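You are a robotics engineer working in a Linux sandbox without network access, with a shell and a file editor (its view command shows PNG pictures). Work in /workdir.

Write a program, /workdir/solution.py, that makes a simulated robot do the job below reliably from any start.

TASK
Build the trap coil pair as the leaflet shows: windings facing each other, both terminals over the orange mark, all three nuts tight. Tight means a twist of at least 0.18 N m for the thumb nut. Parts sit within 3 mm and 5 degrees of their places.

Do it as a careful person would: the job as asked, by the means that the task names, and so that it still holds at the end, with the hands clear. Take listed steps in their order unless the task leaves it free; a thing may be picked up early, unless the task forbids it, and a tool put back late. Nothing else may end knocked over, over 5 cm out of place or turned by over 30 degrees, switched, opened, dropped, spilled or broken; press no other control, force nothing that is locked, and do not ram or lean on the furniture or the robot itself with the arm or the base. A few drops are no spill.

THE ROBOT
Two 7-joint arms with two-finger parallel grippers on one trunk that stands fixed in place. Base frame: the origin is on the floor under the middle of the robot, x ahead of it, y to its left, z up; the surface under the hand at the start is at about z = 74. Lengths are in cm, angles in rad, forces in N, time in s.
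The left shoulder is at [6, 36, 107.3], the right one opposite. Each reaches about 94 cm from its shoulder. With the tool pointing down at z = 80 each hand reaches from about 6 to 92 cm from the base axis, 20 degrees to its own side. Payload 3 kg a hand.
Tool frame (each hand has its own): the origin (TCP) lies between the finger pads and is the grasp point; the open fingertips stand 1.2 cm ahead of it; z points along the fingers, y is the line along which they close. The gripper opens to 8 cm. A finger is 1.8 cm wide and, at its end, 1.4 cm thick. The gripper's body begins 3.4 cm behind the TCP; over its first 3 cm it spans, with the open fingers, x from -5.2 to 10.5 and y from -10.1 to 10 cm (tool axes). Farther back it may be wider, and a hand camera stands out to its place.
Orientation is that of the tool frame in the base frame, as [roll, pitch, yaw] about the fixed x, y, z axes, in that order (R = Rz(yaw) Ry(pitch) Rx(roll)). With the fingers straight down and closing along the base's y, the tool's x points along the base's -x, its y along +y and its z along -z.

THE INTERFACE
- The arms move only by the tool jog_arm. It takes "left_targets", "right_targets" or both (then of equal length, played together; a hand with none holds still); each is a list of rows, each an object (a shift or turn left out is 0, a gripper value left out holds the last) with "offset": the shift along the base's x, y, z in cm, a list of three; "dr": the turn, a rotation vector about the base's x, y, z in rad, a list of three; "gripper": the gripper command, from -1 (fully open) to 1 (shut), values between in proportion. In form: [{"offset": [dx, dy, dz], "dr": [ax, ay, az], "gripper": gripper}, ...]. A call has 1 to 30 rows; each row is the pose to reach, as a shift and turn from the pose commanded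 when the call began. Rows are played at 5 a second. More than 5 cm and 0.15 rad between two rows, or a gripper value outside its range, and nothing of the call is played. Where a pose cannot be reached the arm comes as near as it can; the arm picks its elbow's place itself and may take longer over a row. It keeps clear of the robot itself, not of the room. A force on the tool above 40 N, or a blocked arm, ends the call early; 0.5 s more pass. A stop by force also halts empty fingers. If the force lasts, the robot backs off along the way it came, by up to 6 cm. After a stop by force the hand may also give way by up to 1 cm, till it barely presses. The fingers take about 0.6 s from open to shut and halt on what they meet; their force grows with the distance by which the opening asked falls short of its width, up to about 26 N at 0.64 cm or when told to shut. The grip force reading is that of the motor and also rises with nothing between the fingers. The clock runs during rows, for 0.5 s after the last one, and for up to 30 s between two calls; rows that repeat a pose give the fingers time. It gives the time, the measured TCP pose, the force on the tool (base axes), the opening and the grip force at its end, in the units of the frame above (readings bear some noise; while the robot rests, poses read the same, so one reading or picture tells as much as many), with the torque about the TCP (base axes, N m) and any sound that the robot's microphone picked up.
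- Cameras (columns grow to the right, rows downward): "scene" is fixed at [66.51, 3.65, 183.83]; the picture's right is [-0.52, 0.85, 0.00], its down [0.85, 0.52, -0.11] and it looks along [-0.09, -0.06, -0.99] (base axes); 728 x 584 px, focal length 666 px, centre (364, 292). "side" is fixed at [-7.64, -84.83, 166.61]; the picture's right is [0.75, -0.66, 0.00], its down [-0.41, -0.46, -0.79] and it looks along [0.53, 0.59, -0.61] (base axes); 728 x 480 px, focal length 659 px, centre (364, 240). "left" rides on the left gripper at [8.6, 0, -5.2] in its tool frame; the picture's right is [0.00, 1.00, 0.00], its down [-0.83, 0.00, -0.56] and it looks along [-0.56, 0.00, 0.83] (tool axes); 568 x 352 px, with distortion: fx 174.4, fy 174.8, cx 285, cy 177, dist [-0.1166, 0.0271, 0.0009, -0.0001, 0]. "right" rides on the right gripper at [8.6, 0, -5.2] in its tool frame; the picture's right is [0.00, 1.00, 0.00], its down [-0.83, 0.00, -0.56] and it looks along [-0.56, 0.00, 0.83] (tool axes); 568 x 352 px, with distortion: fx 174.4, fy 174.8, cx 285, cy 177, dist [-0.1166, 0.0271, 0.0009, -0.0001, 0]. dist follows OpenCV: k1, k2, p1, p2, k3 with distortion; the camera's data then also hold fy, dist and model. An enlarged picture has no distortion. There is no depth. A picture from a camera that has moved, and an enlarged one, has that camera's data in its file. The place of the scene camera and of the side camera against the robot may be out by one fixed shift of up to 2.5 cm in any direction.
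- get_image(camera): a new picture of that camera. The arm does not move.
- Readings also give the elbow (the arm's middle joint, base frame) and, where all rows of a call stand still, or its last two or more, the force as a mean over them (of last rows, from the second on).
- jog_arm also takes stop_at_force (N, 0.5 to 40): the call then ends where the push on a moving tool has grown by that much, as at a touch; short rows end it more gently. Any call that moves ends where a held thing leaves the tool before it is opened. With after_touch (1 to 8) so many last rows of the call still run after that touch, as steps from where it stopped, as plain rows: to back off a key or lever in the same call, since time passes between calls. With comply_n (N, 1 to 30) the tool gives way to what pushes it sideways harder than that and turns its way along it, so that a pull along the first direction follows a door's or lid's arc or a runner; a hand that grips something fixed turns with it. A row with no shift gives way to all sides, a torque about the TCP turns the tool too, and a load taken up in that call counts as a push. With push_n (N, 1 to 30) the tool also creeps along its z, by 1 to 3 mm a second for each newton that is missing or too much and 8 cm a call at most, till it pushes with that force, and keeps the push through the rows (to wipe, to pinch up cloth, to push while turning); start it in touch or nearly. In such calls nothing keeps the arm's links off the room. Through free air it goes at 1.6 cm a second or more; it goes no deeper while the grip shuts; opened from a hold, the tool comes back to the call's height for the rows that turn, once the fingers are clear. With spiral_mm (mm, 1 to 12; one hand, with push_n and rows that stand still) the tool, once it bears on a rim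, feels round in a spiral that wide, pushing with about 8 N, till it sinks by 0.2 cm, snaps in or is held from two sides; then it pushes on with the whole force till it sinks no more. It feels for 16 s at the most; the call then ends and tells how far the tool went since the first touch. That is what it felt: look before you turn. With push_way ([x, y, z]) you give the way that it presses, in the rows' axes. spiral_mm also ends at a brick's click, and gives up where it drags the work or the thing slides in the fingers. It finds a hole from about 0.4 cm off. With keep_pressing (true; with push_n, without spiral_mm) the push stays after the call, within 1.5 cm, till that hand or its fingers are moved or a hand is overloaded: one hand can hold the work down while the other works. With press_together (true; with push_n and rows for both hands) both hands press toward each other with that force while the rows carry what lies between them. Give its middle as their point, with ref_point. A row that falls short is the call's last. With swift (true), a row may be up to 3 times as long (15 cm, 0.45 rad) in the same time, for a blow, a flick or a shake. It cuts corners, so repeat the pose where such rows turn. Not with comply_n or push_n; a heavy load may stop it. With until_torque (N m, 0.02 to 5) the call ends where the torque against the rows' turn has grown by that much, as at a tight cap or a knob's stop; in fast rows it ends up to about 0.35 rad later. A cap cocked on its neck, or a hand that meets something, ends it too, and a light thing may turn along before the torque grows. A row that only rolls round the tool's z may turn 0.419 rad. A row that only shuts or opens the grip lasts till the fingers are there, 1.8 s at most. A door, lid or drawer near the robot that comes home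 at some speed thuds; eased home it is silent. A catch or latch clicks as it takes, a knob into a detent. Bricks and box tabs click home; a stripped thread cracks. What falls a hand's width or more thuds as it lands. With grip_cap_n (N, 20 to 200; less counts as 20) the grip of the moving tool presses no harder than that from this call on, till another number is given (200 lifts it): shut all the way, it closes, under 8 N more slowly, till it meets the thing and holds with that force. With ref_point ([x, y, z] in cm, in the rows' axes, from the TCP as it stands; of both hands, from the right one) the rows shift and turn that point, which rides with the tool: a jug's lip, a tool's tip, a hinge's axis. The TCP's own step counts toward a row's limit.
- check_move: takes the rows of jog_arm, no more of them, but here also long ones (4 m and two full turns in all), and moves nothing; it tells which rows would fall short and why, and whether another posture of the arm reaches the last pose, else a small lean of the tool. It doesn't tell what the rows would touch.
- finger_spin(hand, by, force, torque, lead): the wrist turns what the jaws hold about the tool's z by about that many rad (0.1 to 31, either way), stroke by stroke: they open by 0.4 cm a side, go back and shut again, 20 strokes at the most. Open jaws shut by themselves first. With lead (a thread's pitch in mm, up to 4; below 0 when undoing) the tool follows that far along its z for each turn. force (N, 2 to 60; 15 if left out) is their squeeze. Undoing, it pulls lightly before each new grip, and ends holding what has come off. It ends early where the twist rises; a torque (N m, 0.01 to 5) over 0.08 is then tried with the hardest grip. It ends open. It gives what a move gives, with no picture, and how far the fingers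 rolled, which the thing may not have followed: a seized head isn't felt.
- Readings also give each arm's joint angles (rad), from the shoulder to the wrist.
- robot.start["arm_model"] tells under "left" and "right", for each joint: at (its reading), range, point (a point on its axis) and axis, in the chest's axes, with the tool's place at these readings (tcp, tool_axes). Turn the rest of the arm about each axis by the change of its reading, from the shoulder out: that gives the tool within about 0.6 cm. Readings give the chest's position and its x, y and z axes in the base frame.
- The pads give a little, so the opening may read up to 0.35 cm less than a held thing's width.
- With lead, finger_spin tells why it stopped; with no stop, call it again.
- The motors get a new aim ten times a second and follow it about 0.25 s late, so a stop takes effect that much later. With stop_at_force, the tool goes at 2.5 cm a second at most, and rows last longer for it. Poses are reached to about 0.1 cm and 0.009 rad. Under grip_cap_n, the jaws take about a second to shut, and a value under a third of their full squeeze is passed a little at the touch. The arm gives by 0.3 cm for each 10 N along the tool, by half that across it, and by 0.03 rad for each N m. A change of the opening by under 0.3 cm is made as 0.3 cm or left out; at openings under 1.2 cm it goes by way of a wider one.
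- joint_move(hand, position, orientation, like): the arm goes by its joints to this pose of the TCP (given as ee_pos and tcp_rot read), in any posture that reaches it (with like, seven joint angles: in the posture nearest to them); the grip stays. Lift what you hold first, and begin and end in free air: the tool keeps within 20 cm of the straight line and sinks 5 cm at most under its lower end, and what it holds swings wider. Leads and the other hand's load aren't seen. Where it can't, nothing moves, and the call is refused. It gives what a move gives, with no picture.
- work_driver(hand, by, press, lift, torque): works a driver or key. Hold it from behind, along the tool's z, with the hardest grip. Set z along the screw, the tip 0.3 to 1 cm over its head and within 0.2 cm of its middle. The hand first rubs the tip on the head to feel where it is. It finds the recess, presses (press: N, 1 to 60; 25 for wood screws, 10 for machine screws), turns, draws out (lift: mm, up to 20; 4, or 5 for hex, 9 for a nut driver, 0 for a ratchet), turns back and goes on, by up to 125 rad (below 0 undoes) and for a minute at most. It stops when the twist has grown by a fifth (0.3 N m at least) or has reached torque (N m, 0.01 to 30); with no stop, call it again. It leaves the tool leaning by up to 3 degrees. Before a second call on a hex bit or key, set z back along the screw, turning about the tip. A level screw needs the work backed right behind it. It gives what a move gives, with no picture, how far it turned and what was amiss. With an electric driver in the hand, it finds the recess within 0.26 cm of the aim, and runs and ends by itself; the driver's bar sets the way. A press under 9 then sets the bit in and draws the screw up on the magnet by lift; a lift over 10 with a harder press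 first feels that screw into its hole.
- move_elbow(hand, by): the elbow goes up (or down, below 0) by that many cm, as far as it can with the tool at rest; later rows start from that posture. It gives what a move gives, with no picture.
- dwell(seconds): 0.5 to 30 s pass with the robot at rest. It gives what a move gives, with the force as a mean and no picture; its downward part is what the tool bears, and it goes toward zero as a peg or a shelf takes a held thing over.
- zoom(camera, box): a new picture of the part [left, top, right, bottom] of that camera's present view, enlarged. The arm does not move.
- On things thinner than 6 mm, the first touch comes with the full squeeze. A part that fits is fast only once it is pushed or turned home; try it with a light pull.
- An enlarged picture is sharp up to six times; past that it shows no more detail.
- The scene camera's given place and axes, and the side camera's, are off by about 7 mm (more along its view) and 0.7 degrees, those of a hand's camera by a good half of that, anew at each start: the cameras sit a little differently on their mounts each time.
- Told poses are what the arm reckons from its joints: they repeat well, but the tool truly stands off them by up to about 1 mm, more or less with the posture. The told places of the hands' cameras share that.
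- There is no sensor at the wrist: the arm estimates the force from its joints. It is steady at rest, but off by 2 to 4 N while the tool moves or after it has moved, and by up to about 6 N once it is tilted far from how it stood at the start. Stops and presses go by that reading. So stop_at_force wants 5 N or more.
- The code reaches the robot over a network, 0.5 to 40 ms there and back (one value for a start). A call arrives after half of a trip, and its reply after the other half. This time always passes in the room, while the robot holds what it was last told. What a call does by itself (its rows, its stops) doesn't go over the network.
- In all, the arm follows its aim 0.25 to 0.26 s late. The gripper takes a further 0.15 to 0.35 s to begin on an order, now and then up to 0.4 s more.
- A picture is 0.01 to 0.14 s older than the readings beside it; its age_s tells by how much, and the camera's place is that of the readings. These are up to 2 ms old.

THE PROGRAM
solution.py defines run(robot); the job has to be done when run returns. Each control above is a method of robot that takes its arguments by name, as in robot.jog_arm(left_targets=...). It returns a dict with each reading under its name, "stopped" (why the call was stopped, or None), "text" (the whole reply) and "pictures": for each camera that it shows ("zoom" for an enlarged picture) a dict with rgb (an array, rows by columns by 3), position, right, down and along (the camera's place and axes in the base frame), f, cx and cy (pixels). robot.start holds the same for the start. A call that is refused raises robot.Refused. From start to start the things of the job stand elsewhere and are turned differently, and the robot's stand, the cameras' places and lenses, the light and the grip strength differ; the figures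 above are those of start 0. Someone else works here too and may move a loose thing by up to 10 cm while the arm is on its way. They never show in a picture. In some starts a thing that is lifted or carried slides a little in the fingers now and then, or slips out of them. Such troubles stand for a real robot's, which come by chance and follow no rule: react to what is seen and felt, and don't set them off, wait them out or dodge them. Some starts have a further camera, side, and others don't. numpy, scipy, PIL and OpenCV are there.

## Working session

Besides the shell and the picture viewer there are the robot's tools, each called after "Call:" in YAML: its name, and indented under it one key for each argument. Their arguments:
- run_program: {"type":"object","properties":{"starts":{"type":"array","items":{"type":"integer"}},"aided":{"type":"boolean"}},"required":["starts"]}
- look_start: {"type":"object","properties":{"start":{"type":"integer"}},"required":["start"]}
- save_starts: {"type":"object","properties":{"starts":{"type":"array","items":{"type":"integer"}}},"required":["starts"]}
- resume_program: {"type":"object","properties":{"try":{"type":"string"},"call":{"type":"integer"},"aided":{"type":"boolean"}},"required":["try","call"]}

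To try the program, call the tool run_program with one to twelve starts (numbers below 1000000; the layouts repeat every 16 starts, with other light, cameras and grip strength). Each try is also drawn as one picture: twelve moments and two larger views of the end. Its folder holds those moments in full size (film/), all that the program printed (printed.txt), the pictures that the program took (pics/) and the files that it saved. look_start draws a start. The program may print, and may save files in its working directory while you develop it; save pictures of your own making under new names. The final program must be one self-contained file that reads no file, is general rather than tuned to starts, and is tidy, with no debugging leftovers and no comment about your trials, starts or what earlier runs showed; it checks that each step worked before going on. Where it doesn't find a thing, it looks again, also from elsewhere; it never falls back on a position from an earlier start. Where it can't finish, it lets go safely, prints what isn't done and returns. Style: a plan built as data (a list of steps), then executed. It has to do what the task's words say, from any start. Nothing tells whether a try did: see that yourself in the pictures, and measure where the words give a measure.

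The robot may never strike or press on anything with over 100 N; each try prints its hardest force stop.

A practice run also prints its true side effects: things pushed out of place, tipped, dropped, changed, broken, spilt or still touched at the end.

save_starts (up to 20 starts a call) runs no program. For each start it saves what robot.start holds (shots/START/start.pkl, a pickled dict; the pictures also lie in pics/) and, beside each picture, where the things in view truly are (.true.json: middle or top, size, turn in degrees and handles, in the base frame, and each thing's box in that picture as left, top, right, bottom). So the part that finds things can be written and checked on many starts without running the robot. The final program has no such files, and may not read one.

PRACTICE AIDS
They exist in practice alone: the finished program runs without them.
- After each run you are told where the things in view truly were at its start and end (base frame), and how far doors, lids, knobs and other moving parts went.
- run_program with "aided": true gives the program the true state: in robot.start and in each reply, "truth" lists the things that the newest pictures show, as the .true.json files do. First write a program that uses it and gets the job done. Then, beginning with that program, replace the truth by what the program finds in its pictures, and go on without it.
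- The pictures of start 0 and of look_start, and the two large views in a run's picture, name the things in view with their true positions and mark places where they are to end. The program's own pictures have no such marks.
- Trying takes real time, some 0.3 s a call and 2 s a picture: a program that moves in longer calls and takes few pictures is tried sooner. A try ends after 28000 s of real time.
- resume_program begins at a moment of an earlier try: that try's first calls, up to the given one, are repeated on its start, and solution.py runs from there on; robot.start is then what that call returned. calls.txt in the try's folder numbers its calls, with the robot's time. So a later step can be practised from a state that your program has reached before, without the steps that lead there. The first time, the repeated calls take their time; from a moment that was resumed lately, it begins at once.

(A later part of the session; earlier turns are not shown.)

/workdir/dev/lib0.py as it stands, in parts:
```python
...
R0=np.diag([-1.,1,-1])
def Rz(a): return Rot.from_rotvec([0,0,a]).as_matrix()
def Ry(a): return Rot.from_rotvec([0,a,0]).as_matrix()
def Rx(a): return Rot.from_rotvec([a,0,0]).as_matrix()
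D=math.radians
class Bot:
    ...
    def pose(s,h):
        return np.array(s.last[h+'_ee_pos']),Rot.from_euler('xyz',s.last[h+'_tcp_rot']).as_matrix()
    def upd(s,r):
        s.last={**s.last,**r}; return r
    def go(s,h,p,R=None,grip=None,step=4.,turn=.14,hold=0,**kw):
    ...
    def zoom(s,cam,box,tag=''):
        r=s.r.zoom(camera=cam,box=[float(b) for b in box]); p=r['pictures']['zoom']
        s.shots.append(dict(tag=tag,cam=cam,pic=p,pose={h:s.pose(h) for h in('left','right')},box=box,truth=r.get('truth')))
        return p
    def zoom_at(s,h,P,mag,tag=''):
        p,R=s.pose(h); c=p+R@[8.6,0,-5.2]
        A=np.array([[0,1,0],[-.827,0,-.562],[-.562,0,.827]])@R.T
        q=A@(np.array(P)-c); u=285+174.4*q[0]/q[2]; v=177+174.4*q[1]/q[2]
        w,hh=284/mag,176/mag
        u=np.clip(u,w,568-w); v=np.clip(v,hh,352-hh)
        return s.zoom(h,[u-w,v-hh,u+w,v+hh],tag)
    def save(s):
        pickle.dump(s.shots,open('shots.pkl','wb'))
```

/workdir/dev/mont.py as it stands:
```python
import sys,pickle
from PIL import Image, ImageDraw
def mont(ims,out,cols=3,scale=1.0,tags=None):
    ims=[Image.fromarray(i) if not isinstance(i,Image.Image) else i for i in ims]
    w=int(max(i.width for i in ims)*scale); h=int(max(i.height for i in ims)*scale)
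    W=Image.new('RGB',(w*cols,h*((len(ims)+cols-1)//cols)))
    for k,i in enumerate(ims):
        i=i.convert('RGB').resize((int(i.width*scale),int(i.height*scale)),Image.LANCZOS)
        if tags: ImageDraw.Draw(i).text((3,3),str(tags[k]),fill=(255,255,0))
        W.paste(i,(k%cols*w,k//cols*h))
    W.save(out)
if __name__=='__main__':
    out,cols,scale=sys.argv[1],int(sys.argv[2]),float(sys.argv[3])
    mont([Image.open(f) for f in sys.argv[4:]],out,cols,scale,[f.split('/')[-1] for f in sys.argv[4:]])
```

View /workdir/tmp/a.png

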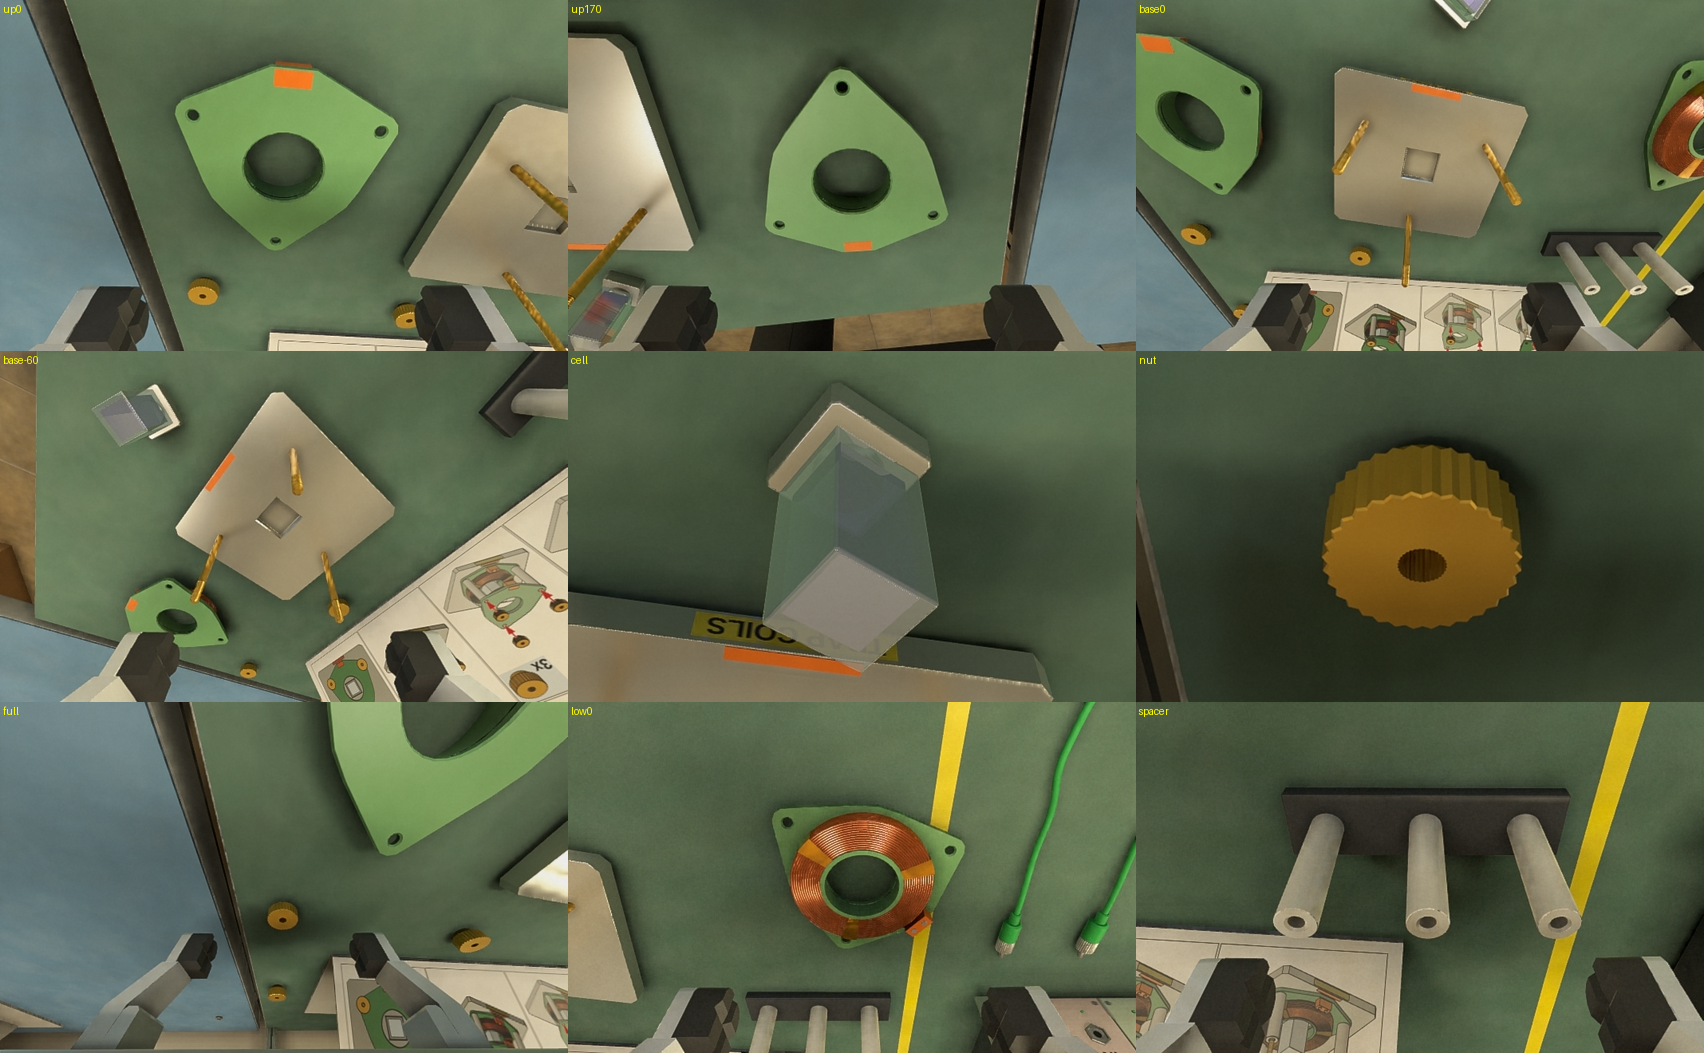

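```bash
cd /workdir; cat dev/lib0.py > solution.py; cat >> solution.py <<'EOF'
def run(robot):
    b=Bot(robot)
    # left hand looks sideways at the right hand
    Rl=np.array([[0,0,1],[-1,0,0],[0,-1,0]],float).T
    if np.linalg.det(Rl)<0: Rl[:,1]*=-1
    Rl=Rx(D(-56))@Rz(D(-90))@R0
    b.go('right',[52,-18,95],R0,hold=2)
    b.go('left',[52,18,103],Rz(D(-90))@R0,hold=2)
    b.go('left',[52,6,100],Rl,hold=2)
    for yaw in (0,90,180):
        b.go('right',[52,-18,95],Rz(D(yaw-1))@R0,hold=2)
        b.zoom_at('left',[52,-18,101],2.2,f'hand{yaw}')
    b.go('right',[52,-18,95],Rz(D(90))@R0,grip=1,hold=6)
    b.zoom_at('left',[52,-18,97],6,f'fingers')
    b.go('right',[52,-18,95],Rz(D(0))@R0,grip=0.3,hold=6)
    b.zoom_at('left',[52,-18,97],6,f'fingers')
    b.zoom_at('right',[52,-18,95],4,f'own')
    b.save()
EOF
```

```text
(no output)
```

Call:
run_program:
  starts: [0]
  aided: true

```text
start 0: the program ran to its end; ended at 24 s after 14 calls; force stops 0; side effects: none; picture: runs/004_start0/film.png
truly, at the start (base frame, cm): coil base middle [56.6, -2.9, 79.2], turned -101.0 degrees; trap coil middle [52.1, 23.1, 74.9], turned 139.0 degrees; science cell middle [43.4, 0.1, 76.8], turned 53.0 degrees; trap coil middle [52.4, -22.1, 74.9], turned 85.0 degrees; coil spacer middle [67.6, 24.4, 77.9], turned -90.0 degrees; coil spacer middle [67.6, 19.6, 77.9], turned -90.0 degrees; coil spacer middle [67.5, 14.8, 77.9], turned -90.0 degrees; thumb nut middle [65.1, -29.2, 74.7], turned 28.0 degrees; thumb nut middle [81.3, -30.1, 74.7], turned -62.0 degrees; thumb nut middle [68.9, -10.4, 74.7], turned 52.0 degrees; spacer stand middle [67.6, 19.6, 75.1], turned -90.0 degrees; green plug middle [58.1, 35.2, 74.6], turned -90.0 degrees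; green plug middle [58.1, 41.8, 74.6], turned -90.0 degrees; green patch lead middle [47.1, 38.5, 74.3]; coil leaflet middle [84.0, -3.6, 87.3], turned -96.0 degrees; red plug middle [58.1, 49.2, 74.6], turned -90.0 degrees
truly, at the end (base frame, cm): coil base middle [56.6, -2.9, 79.2], turned -101.0 degrees; trap coil middle [52.1, 23.1, 74.9], turned 139.0 degrees; science cell middle [43.4, 0.1, 76.8], turned 53.0 degrees; trap coil middle [52.4, -22.1, 74.9], turned 85.0 degrees; coil spacer middle [67.6, 24.4, 77.9], turned -90.0 degrees; coil spacer middle [67.6, 19.6, 77.9], turned -90.0 degrees; coil spacer middle [67.5, 14.8, 77.9], turned -90.0 degrees; thumb nut middle [65.1, -29.2, 74.7], turned 28.0 degrees; thumb nut middle [81.3, -30.1, 74.7], turned -62.0 degrees; thumb nut middle [68.9, -10.4, 74.7], turned 52.0 degrees; spacer stand middle [67.6, 19.6, 75.1], turned -90.0 degrees; coil leaflet middle [84.0, -3.6, 87.3], turned -96.0 degrees; green plug middle [58.1, 35.2, 74.6], turned -90.0 degrees; green patch lead middle [47.1, 38.5, 74.3]; green plug middle [58.1, 41.8, 74.6], turned -90.0 degrees
go right [ 52 -18  95] err [ 0.03 -0.03  0.01] 0.002 F [0.3, 0.1, 1.2] op 8.0  []
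go left [ 52  18 103] err [ 0.01 -0.07 -0.02] 0.005 F [0.1, -0.5, 0.1] op 8.0  []
go left [ 52   6 100] err [0.05 0.03 0.04] 0.005 F [-0.3, 0.5, -1.5] op 8.0  []
go right [ 52 -18  95] err [-0.04  0.04 -0.08] 0.002 F [0.7, -0.6, 1.3] op 8.0  []
go right [ 52 -18  95] err [0.01 0.01 0.01] 0.003 F [-0.2, 0.3, 0.2] op 8.0  []
go right [ 52 -18  95] err [0.03 0.   0.02] 0.007 F [-0.7, 1.7, -0.5] op 8.0  []
go right [ 52 -18  95] err [ 0.02 -0.02  0.03] 0.007 F [0.1, -0.1, -0.2] op 0.0  []
go right [ 52 -18  95] err [-0.02 -0.02 -0.02] 0.004 F [-0.8, 1.4, 0.2] op 2.81  []
```

```bash
cd /workdir; python3 - <<'EOF'
import sys,pickle,glob; sys.path.insert(0,'dev')
from mont import mont
S=pickle.load(open(sorted(glob.glob('runs/*/shots.pkl'))[-1],'rb'))
k=range(len(S))
mont([S[i]['pic']['rgb'] for i in k],'tmp/a.png',3,1,[S[i]['tag'] for i in k])
for s in S[:5]: print({k:v for k,v in s['pic'].items() if k!='rgb'})
EOF
```

```text
{'position': array([51.99, 15.16, 95.76]), 'right': array([ 1.0e+00, -4.0e-04, -5.6e-03]), 'down': array([0.0057, 0.0046, 1.    ]), 'along': array([-4.0e-04, -1.0e+00,  4.6e-03]), 'f': 347.0, 'cx': 283.8, 'cy': 116.4, 'age_s': 0.05}
{'position': array([51.99, 15.16, 95.75]), 'right': array([ 1.0e+00, -4.0e-04, -5.7e-03]), 'down': array([0.0057, 0.0046, 1.    ]), 'along': array([-4.0e-04, -1.0e+00,  4.6e-03]), 'f': 347.0, 'cx': 283.8, 'cy': 116.4, 'age_s': 0.027}
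{'position': array([51.99, 15.16, 95.76]), 'right': array([ 1.0e+00, -4.0e-04, -5.6e-03]), 'down': array([0.0057, 0.0046, 1.    ]), 'along': array([-4.0e-04, -1.0e+00,  4.6e-03]), 'f': 347.0, 'cx': 283.8, 'cy': 116.4, 'age_s': 0.038}
{'position': array([51.99, 15.16, 95.75]), 'right': array([ 1.0e+00, -4.0e-04, -5.6e-03]), 'down': array([0.0056, 0.0046, 1.    ]), 'along': array([-4.0e-04, -1.0e+00,  4.6e-03]), 'f': 1033.6, 'cx': 283.1, 'cy': 142.9, 'age_s': 0.028}
{'position': array([51.99, 15.16, 95.75]), 'right': array([ 1.0e+00, -4.0e-04, -5.7e-03]), 'down': array([0.0057, 0.0046, 1.    ]), 'along': array([-4.0e-04, -1.0e+00,  4.6e-03]), 'f': 1033.6, 'cx': 283.1, 'cy': 142.9, 'age_s': 0.042}
```

View /workdir/tmp/a.png

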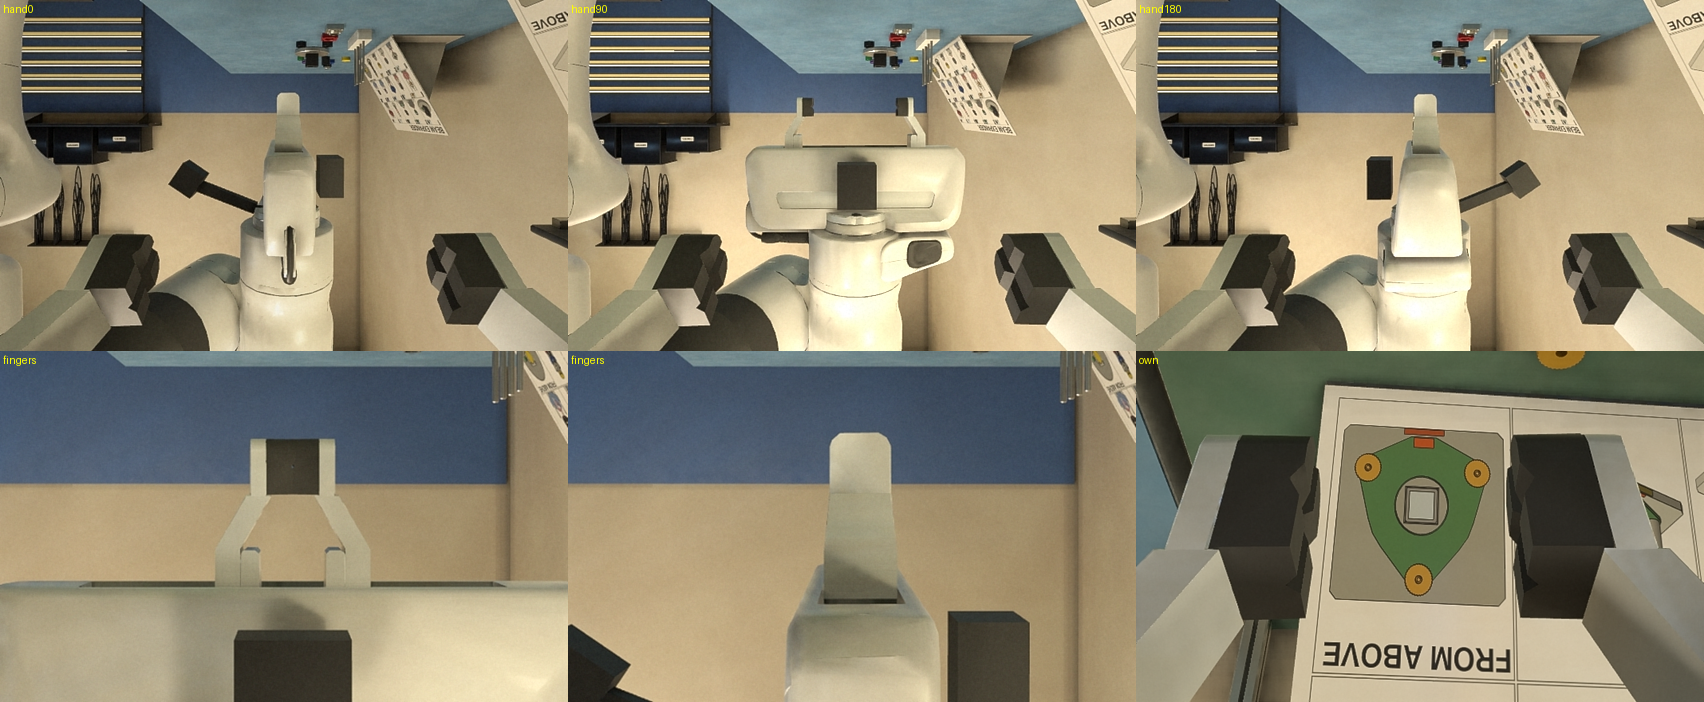

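```bash
cd /workdir; cat > dev/geo0.py <<'EOF'
import pickle,numpy as np,cv2,sys
from scipy.spatial.transform import Rotation as Rot
from scipy.optimize import least_squares
from scipy.ndimage import map_coordinates,gaussian_filter1d
def cam(p,cal):
    A=np.array([p['right'],p['down'],p['along']],float)
    U,_,Vt=np.linalg.svd(A); A=U@Vt
    C=np.array(p['position'])+cal[:3]@A
    return C,Rot.from_rotvec(cal[3:6]).as_matrix().T@A
def proj(p,cal,P):
    C,A=cam(p,cal); q=(P-C)@A.T
    return p['f']*q[...,:2]/q[...,2:]+[p['cx']-.5,p['cy']-.5]
def rect(p,cal,c,yaw,z,half,s):
    g=np.arange(-half*s,half*s+1)/s; X,Y=np.meshgrid(g,-g)
    P=np.stack([c[0]+np.cos(yaw)*X-np.sin(yaw)*Y,c[1]+np.sin(yaw)*X+np.cos(yaw)*Y,X*0+z],-1)
    uv=proj(p,cal,P).astype(np.float32)
    return cv2.remap(p['rgb'],uv[...,0],uv[...,1],cv2.INTER_CUBIC)
def circ(c,r,z,n):
    a=np.arange(n)*2*np.pi/n
    return np.c_[c[0]+r*np.cos(a),c[1]+r*np.sin(a),a*0+z],np.c_[np.cos(a),np.sin(a),a*0]
def measure(p,cal,P,N,F,rng,sign):
    uv=proj(p,cal,P); T=np.cross(N,[0,0,1.]); t=proj(p,cal,P+.01*T)-uv; t/=np.linalg.norm(t,axis=1)[:,None]
    n=np.c_[t[:,1],-t[:,0]]; n*=np.sign(np.sum(n*(proj(p,cal,P+.01*N)-uv),1))[:,None]
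    s=np.arange(-rng-2,rng+2.01,.25); q=uv[:,None]+n[:,None]*s[:,None]
    pr=map_coordinates(F,[q[...,1],q[...,0]],order=1,mode='nearest')
    g=gaussian_filter1d(pr,3,axis=1,order=1)*sign*4; g[:,:8]=0; g[:,-8:]=0
    k=g.argmax(1); return q[np.arange(len(k)),k],n,g.max(1)
EOF
cat > dev/t1.py <<'EOF'
import sys; sys.path.insert(0,'dev')
from geo0 import *; from mont import mont
S=pickle.load(open('runs/003_start0/shots.pkl','rb'))
def solve(idx,c0,z,feat,sign,r0):
    V=[S[i]['pic'] for i in idx]
    x=np.r_[np.zeros(6),c0,r0]
    for rng in (14,10,6,3,2):
        M=[]
        for p in V:
            P,N=circ(x[6:8],x[8],z,96); M.append(measure(p,x[:6],P,N,feat(p['rgb'].astype(float)),rng,sign))
        def res(x):
            P,N=circ(x[6:8],x[8],z,96)
            return np.r_[np.concatenate([np.sum((proj(p,x[:6],P)-m[0])*m[1],1)*(m[2]>3) for p,m in zip(V,M)]),x[:3]/.4,x[3:6]/.002]
        o=least_squares(res,x,loss='soft_l1',f_scale=.5); x=o.x
    print(np.round(x,4),np.std(o.fun)); return x
xr=solve([0,1,2,3,4,5],[52.4,-22.1],75.8,lambda I:I[...,1],1,2.5)
xl=solve([12,13,14,15,16,17,18],[52.1,23.1],75.8,lambda I:I[...,0]-I[...,1],1,2.75)
pickle.dump((xr,xl),open('tmp/cal0.pkl','wb'))
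def grid(im,half,s):
    im=im.copy()
    for k in range(-half,half+1):
        u=(k+half)*s; o=im.copy(); cv2.line(o,(u,0),(u,im.shape[0]),(255,255,255),1); cv2.line(o,(0,u),(im.shape[0],u),(255,255,255),1); im=cv2.addWeighted(im,.8,o,.2,0)
    return im
a=np.median([rect(S[i]['pic'],xr[:6],xr[6:8],np.radians(85-180),75.8,8,50) for i in (0,1,3,4)],0).astype(np.uint8)
b=np.median([rect(S[i]['pic'],xl[:6],xl[6:8],np.radians(139),74.4,8,50) for i in (12,13,15,16)],0).astype(np.uint8)
mont([grid(a,8,50),grid(b,8,50)],'tmp/a.png',2)
EOF
python3 dev/t1.py
```

```text
[ 8.09000e-02  8.62000e-02 -4.33000e-02  1.60000e-03  6.00000e-04
  4.00000e-04  5.17635e+01 -2.19350e+01  2.60630e+00] 0.3392448886220699
[-2.71900e-01 -6.24000e-02 -8.54000e-02  1.03000e-02 -3.00000e-04
 -1.00000e-04  5.23975e+01  2.35048e+01  2.81320e+00] 0.3150303571645327
```

View /workdir/tmp/a.png

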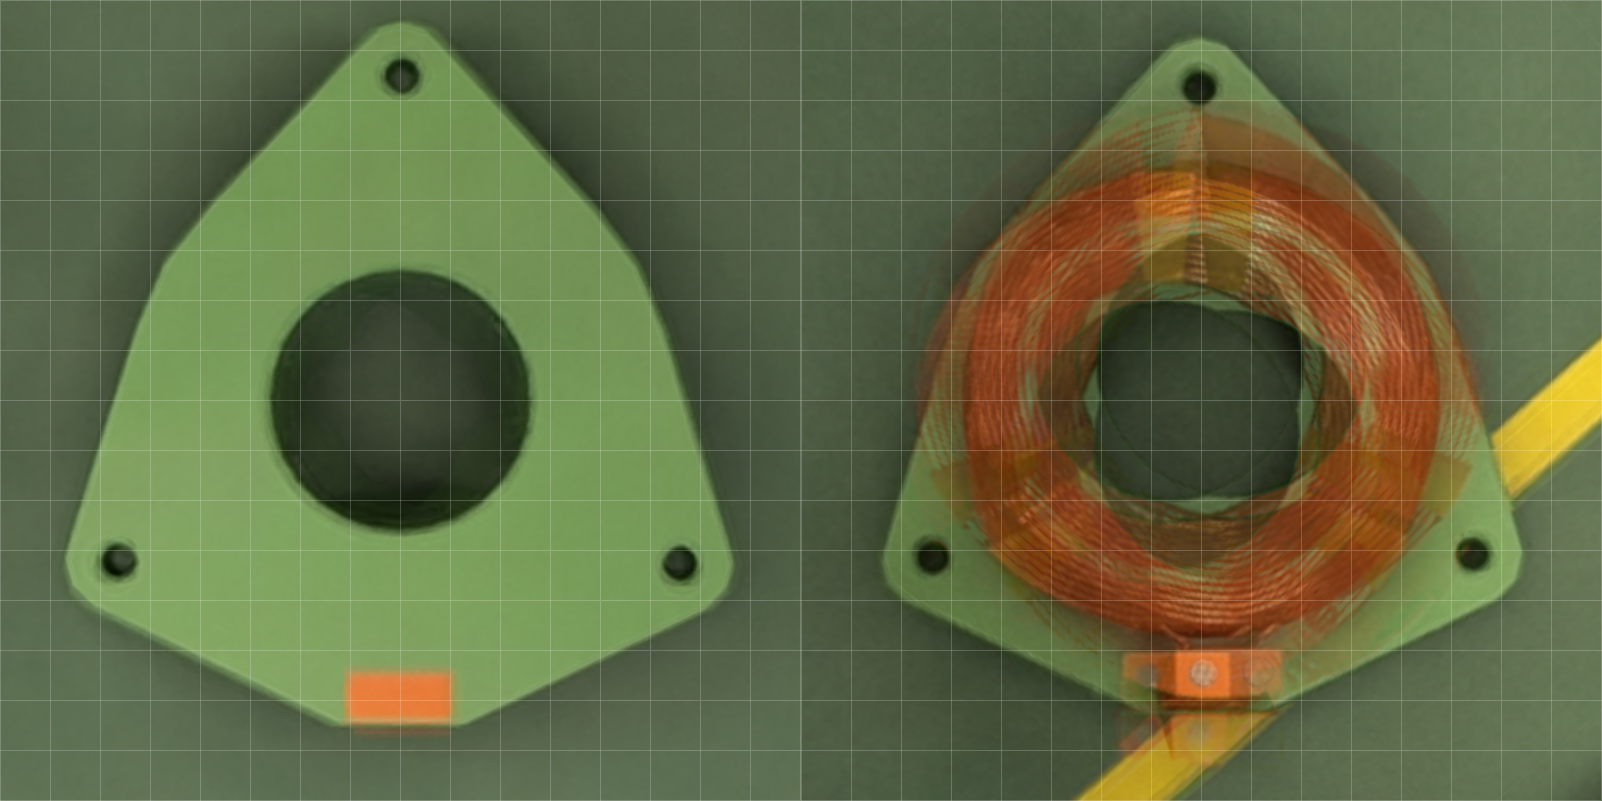

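```bash
cd /workdir; cat > dev/t2.py <<'EOF'
import sys; sys.path.insert(0,'dev')
from geo0 import *; from mont import mont
S=pickle.load(open('runs/003_start0/shots.pkl','rb'))
xr,xl=pickle.load(open('tmp/cal0.pkl','rb'))
def model(x,z):
    P,N=circ(x[6:8],x[9],z,96); Ps,Ns=[P],[N]
    c,s=np.cos(x[8]),np.sin(x[8]); R=np.array([[c,-s,0],[s,c,0],[0,0,1]])
    # outline: straight runs
    segs=[((1.25,-6.2),(5.8,-4.0)),((-5.8,-4.0),(-1.25,-6.2))]
    for k in range(3):
        a=np.radians(90+120*k); p,n=circ((6.2*np.cos(a),6.2*np.sin(a)),x[10],z-x[11],24)
        Ps.append(p@R.T+[x[6],x[7],0]); Ns.append(n@R.T)
    return np.vstack(Ps),np.vstack(Ns)
V=[S[i]['pic'] for i in range(6)]
x=np.r_[xr[:3]+np.array([0,-.4,.58]),xr[3:8],np.radians(85-180),2.5,.34,.1]
for rng in (8,6,4,3,2,2):
    P,N=model(x,75.8); M=[measure(p,x[:6],P,N,p['rgb'][...,1].astype(float),rng,1) for p in V]
    def res(x):
        P,N=model(x,75.8)
        return np.r_[np.concatenate([np.sum((proj(p,x[:6],P)-m[0])*m[1],1)*(m[2]>3) for p,m in zip(V,M)]),x[:3]/.4,x[3:6]/.01]
    o=least_squares(res,x,loss='soft_l1',f_scale=.3); x=o.x
print(np.round(x,4),np.std(o.fun),np.degrees(x[8]))
pickle.dump((x,xl),open('tmp/cal1.pkl','wb'))
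def grid(im,half,s):
    im=im.copy()
    for k in range(-half,half+1):
        u=(k+half)*s; o=im.copy(); cv2.line(o,(u,0),(u,im.shape[0]),(0,0,255),1); cv2.line(o,(0,u),(im.shape[0],u),(0,0,255),1); im=cv2.addWeighted(im,.8,o,.2,0)
    return im
a=np.median([rect(S[i]['pic'],x[:6],x[6:8],x[8],75.8,9,45) for i in (0,1,3,4)],0).astype(np.uint8)
b=np.median([rect(S[i]['pic'],x[:6],[56.6,-2.9],np.radians(-101),75.2,9,45) for i in (6,7,8)],0).astype(np.uint8)
mont([grid(a,9,45),grid(b,9,45)],'tmp/a.png',2)
EOF
python3 dev/t2.py
```

```text
[ 6.38000e-02  2.18100e-01  8.33400e-01  8.40000e-03  1.30000e-03
  1.00000e-03  5.17884e+01 -2.19370e+01 -1.66340e+00  2.49160e+00
  3.26000e-01 -6.80000e-03] 0.3822413576435338 -95.30432002147077
```

View /workdir/tmp/a.png

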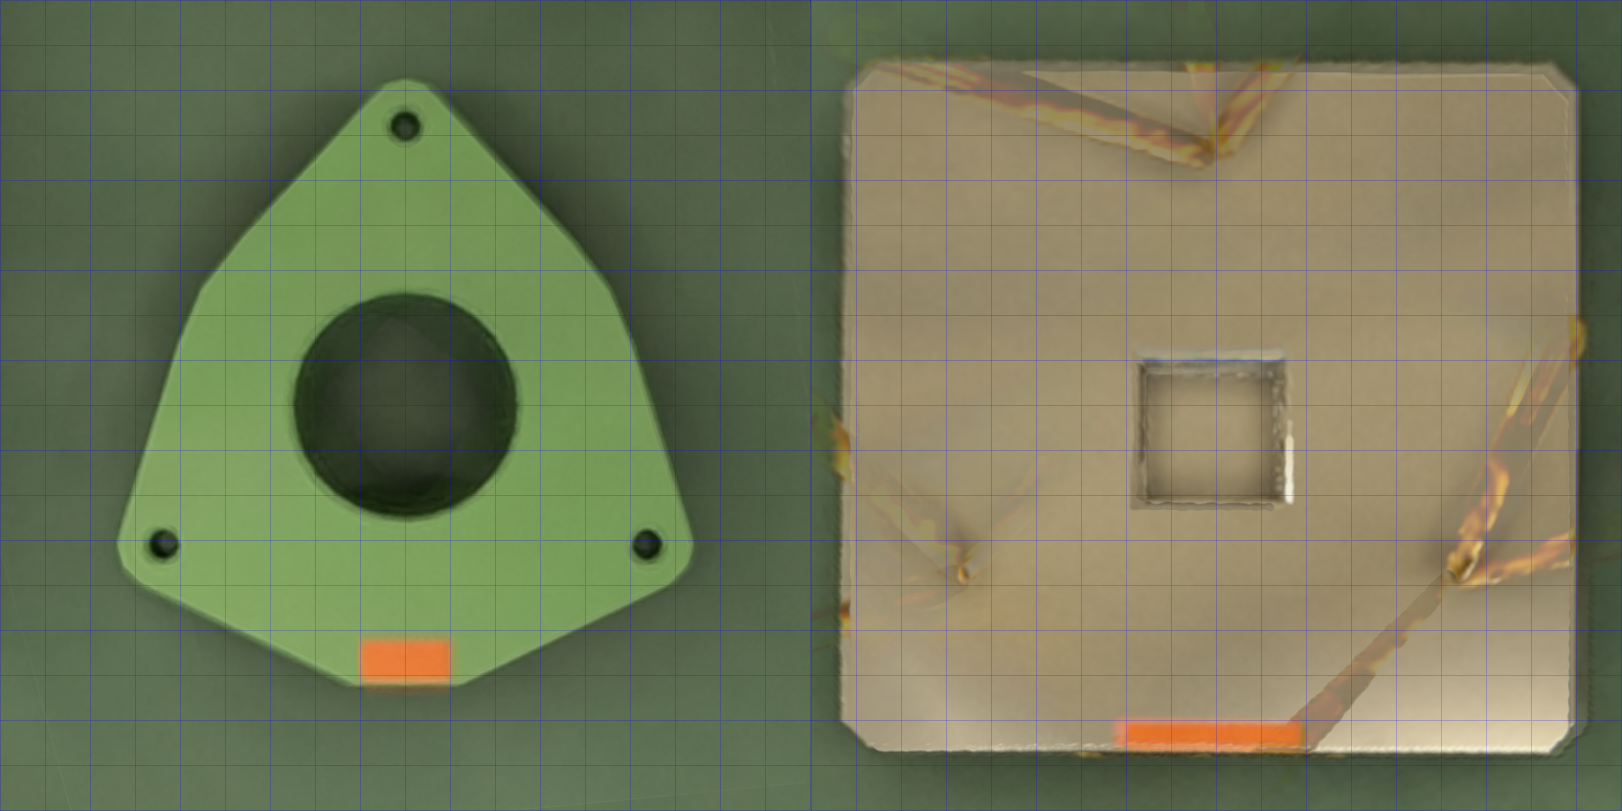

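```bash
cd /workdir; cat >> dev/lib0.py <<'EOF'
    def grip(s,h,width,n=1,**kw):
        g=float(np.clip(1-width/4,-1,1))
        r=s.upd(s.r.jog_arm(**{h+'_targets':[dict(gripper=g)]*n},**kw))
        print('grip',h,width,'->',r[h+'_opening'],r[h+'_grasp_force'],'F',r[h+'_ft_force'],'p',r[h+'_ee_pos'],r['stopped'] or '')
        return r
    def tr(s,name,near=None):
        L=[t for t in s.r.get_image(camera='side')['truth'] if t['name']==name]
        if near is not None: L.sort(key=lambda t:np.hypot(*(np.array(t['centre'][:2])-near[:2])))
        if L: print('  truth',{k:L[0].get(k) for k in('name','centre','yaw','tilt','foot_top_z')})
def extra(r):
    keys=('clock','left_','right_','chest')
    return ' | '.join(l for l in r['text'].split('\n') if not l.startswith(keys))
def rad(a): return np.array([np.cos(a),np.sin(a),0])
def toolR(xdir):  # tool straight down, camera toward angle xdir
    return Rz(xdir-np.pi)@R0
Z=np.array([0,0,1.])
EOF
cat dev/lib0.py > solution.py; cat >> solution.py <<'EOF'
def run(robot):
    b=Bot(robot)
    thB=D(-101); B=np.array([56.6,-2.9,74])+Rz(thB)@[0,-.5,0]
    thC=D(139); C=np.array([52.1,23.1,74])+Rz(thC)@[0,-.5,0]
    b.go('right',[45,-45,104],R0)
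    best=None
    for k in range(3):
        for sg in (1,-1):
            g=D(90+120*k+sg*34); xd=g-sg*np.pi/2
            w=lambda a:(a+np.pi)%(2*np.pi)-np.pi
            a,c=w(xd+thC-np.pi+D(55)),w(xd+thB-np.pi+D(80))
            if best is None or max(abs(a),abs(c))<best[0]: best=(max(abs(a),abs(c)),g,xd,a,c)
    _,g,xd,a,c=best; print(np.degrees(best))
    Rg=toolR(xd)@Ry(D(8)); pg=3.7*rad(g)+[0,0,1.85]
    print('tool z',Rg[:,2],'x',Rg[:,0])
    h='left'
    P,R=C+Rz(thC)@pg,Rz(thC)@Rg
    b.go(h,P+8*Z,R,grip=0,hold=2); b.zoom_at(h,C,1.5,'pre')
    b.go(h,P,R,step=1.5,hold=2,stop_at_force=10)
    b.grip(h,0,3); b.zoom(h,[0,0,568,352],'gripped')
    b.go(h,P+12*Z,R,step=2,hold=4); b.zoom(h,[0,0,568,352],'lifted'); b.tr('trap coil',C)
    P2,R2=B+Rz(thB)@pg+1.2*Z,Rz(thB)@Rg
    b.go(h,(P+P2)/2+12*Z,Rz(a+(c-a)/2-a)@R)
    b.go(h,P2+11*Z,R2,hold=3); b.zoom(h,[0,0,568,352],'hover'); b.zoom_at(h,P2+11*Z,1.5,'hover'); b.tr('trap coil',B)
    b.r.zoom(camera='side',box=[260,190,400,320])
    r=b.go(h,P2+8*Z,R2,step=.5,hold=2,stop_at_force=7); print(extra(r))
    b.r.zoom(camera='side',box=[260,190,400,320])
    if r['stopped']:
        r=b.upd(robot.jog_arm(left_targets=[{}]*3,push_n=8,spiral_mm=4,push_way=[0,0,-1])); print(extra(r),r['left_ee_pos'])
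    p,R2=b.pose(h)
    r=b.go(h,[p[0],p[1],P2[2]-.6],R2,step=.5,hold=2,stop_at_force=10); print(extra(r),P2,r['left_ee_pos'])
    b.r.zoom(camera='side',box=[260,190,400,320]); b.zoom(h,[0,0,568,352],'seated')
    b.grip(h,3.6,2)
    p,R2=b.pose(h); b.go(h,p+12*Z,R2,step=2,hold=2); b.tr('trap coil',B); b.tr('coil base')
    b.zoom_at(h,B+2*Z,1.6,'after')
    b.save()
EOF
```

```text
(no output)
```

Call:
run_program:
  starts: [0]
  aided: true

```text
start 0: the program ran to its end; ended at 34 s after 26 calls; force stops 0; side effects: none; picture: runs/005_start0/film.png
truly, at the start (base frame, cm): coil base middle [56.6, -2.9, 79.2], turned -101.0 degrees; trap coil middle [52.1, 23.1, 74.9], turned 139.0 degrees; science cell middle [43.4, 0.1, 76.8], turned 53.0 degrees; trap coil middle [52.4, -22.1, 74.9], turned 85.0 degrees; coil spacer middle [67.6, 24.4, 77.9], turned -90.0 degrees; coil spacer middle [67.6, 19.6, 77.9], turned -90.0 degrees; coil spacer middle [67.5, 14.8, 77.9], turned -90.0 degrees; thumb nut middle [65.1, -29.2, 74.7], turned 28.0 degrees; thumb nut middle [81.3, -30.1, 74.7], turned -62.0 degrees; thumb nut middle [68.9, -10.4, 74.7], turned 52.0 degrees; spacer stand middle [67.6, 19.6, 75.1], turned -90.0 degrees; green plug middle [58.1, 35.2, 74.6], turned -90.0 degrees; green plug middle [58.1, 41.8, 74.6], turned -90.0 degrees; green patch lead middle [47.1, 38.5, 74.3]; coil leaflet middle [84.0, -3.6, 87.3], turned -96.0 degrees; red plug middle [58.1, 49.2, 74.6], turned -90.0 degrees
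truly, at the end (base frame, cm): coil base middle [56.6, -2.9, 79.2], turned -101.0 degrees; trap coil middle [56.6, -3.0, 76.4], turned -101.0 degrees; science cell middle [43.4, 0.1, 76.8], turned 53.0 degrees; trap coil middle [52.4, -22.1, 74.9], turned 85.0 degrees; coil spacer middle [67.6, 24.4, 77.9], turned -90.0 degrees; coil spacer middle [67.6, 19.6, 77.9], turned -90.0 degrees; coil spacer middle [67.5, 14.8, 77.9], turned -90.0 degrees; thumb nut middle [65.1, -29.2, 74.7], turned 28.0 degrees; thumb nut middle [81.3, -30.1, 74.7], turned -62.0 degrees; thumb nut middle [68.9, -10.4, 74.7], turned 52.0 degrees; coil leaflet middle [84.0, -3.6, 87.3], turned -96.0 degrees; spacer stand middle [67.6, 19.6, 75.1], turned -90.0 degrees; silver end plate middle [63.5, -67.5, 75.0], turned -90.0 degrees; green plug middle [58.1, 35.2, 74.6], turned -90.0 degrees; cage rod middle [71.5, -71.9, 80.6], turned -90.0 degrees
go right [ 45 -45 104] err [ 0.02 -0.07  0.04] 0.003 F [1.5, 1.2, -0.3] op 8.0  []
[ 73. 364. 274. -72.  73.]
tool z [ 0.00970822 -0.13883408 -0.99026807] x [ 0.06907761 -0.98785583  0.1391731 ]
go left [49.47 25.7  83.85] err [-0.   -0.01 -0.01] 0.006 F [0.8, 0.9, -0.6] op 4.0  []
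go left [49.47 25.7  75.85] err [ 0.01 -0.01  0.  ] 0.004 F [-0.5, -0.1, 0.9] op 4.0  []
grip left 0 -> 2.53 26.2 F [-1.9, -0.1, -0.2] p [49.45, 25.66, 75.84] 
go left [49.47 25.7  87.85] err [ 0.04  0.07 -0.01] 0.004 F [-0.7, 0.1, -5.4] op 2.53  []
  truth {'name': 'trap coil', 'centre': [52.2, 23.3, 86.9], 'yaw': 140.0, 'tilt': 0, 'foot_top_z': [86.0, 87.8]}
go left [52.57  9.61 88.45] err [-0.03 -0.08  0.04] 0.009 F [-0.5, 0.0, -5.7] op 2.53  []
go left [55.66 -6.48 88.05] err [-0.02 -0.04 -0.04] 0.006 F [0.1, 0.7, -5.7] op 2.53  []
  truth {'name': 'trap coil', 'centre': [56.5, -3.0, 87.1], 'yaw': -100.0, 'tilt': 0, 'foot_top_z': [86.1, 88.0]}
go left [55.66 -6.48 85.05] err [0.11 0.02 1.  ] 0.012 F [0.6, -0.4, -5.2] op 2.53 stopped in row 6 (left hand): the force on the tool changed by as much as was asked; the commanded pose now lies on the row's line, as far along as the tool got []
left joints allow a turn about the tool's z of: [4.712, -1.92] | stopped in row 6 (left hand): the force on the tool changed by as much as was asked; the commanded pose now lies on the row's line, as far along as the tool got
left joints allow a turn about the tool's z of: [4.712, -1.92] | the left tool went since the first touch: [0.04, -0.03, -7.97] [55.78, -6.51, 78.01]
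go left [55.78 -6.51 76.45] err [-0.03  0.04  0.92] 0.002 F [0.4, -0.3, -2.8] op 2.53 stopped in row 4 (left hand): the force on the tool changed by as much as was asked; the commanded pose now lies on the row's line, as far along as the tool got []
left joints allow a turn about the tool's z of: [4.712, -1.92] | stopped in row 4 (left hand): the force on the tool changed by as much as was asked; the commanded pose now lies on the row's line, as far along as the tool got [55.65826984 -6.47701626 77.05      ] [55.75, -6.47, 77.37]
grip left 3.6 -> 3.61 0.0 F [0.5, -1.5, -0.4] p [55.76, -6.48, 77.38] 
go left [55.76 -6.48 89.38] err [-0.05  0.   -0.01] 0.002 F [1.9, 0.0, -0.8] op 3.61  []
  truth {'name': 'trap coil', 'centre': [56.6, -3.0, 76.4], 'yaw': -101.0, 'tilt': 0, 'foot_top_z': [75.5, 77.3]}
  truth {'name': 'coil base', 'centre': [56.6, -2.9, 79.2], 'yaw': -101.0, 'tilt': 0, 'foot_top_z': [74.0, 84.3]}
```

```bash
cd /workdir; cat > dev/last.py <<'EOF'
import sys,glob,os; sys.path.insert(0,'/workdir/dev')
from mont import mont
from PIL import Image
d=sorted(glob.glob('/workdir/runs/*'))[-1]
fs=[f for f in sorted(glob.glob(d+'/pics/*zoom.png'))]
if len(sys.argv)>1: fs=eval('fs['+sys.argv[1]+']')
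mont([Image.open(f).resize((568,int(568*Image.open(f).height/Image.open(f).width))) for f in fs],'/workdir/tmp/a.png',3,1,[os.path.basename(f) for f in fs])
EOF
python3 dev/last.py
```

```text
(no output)
```

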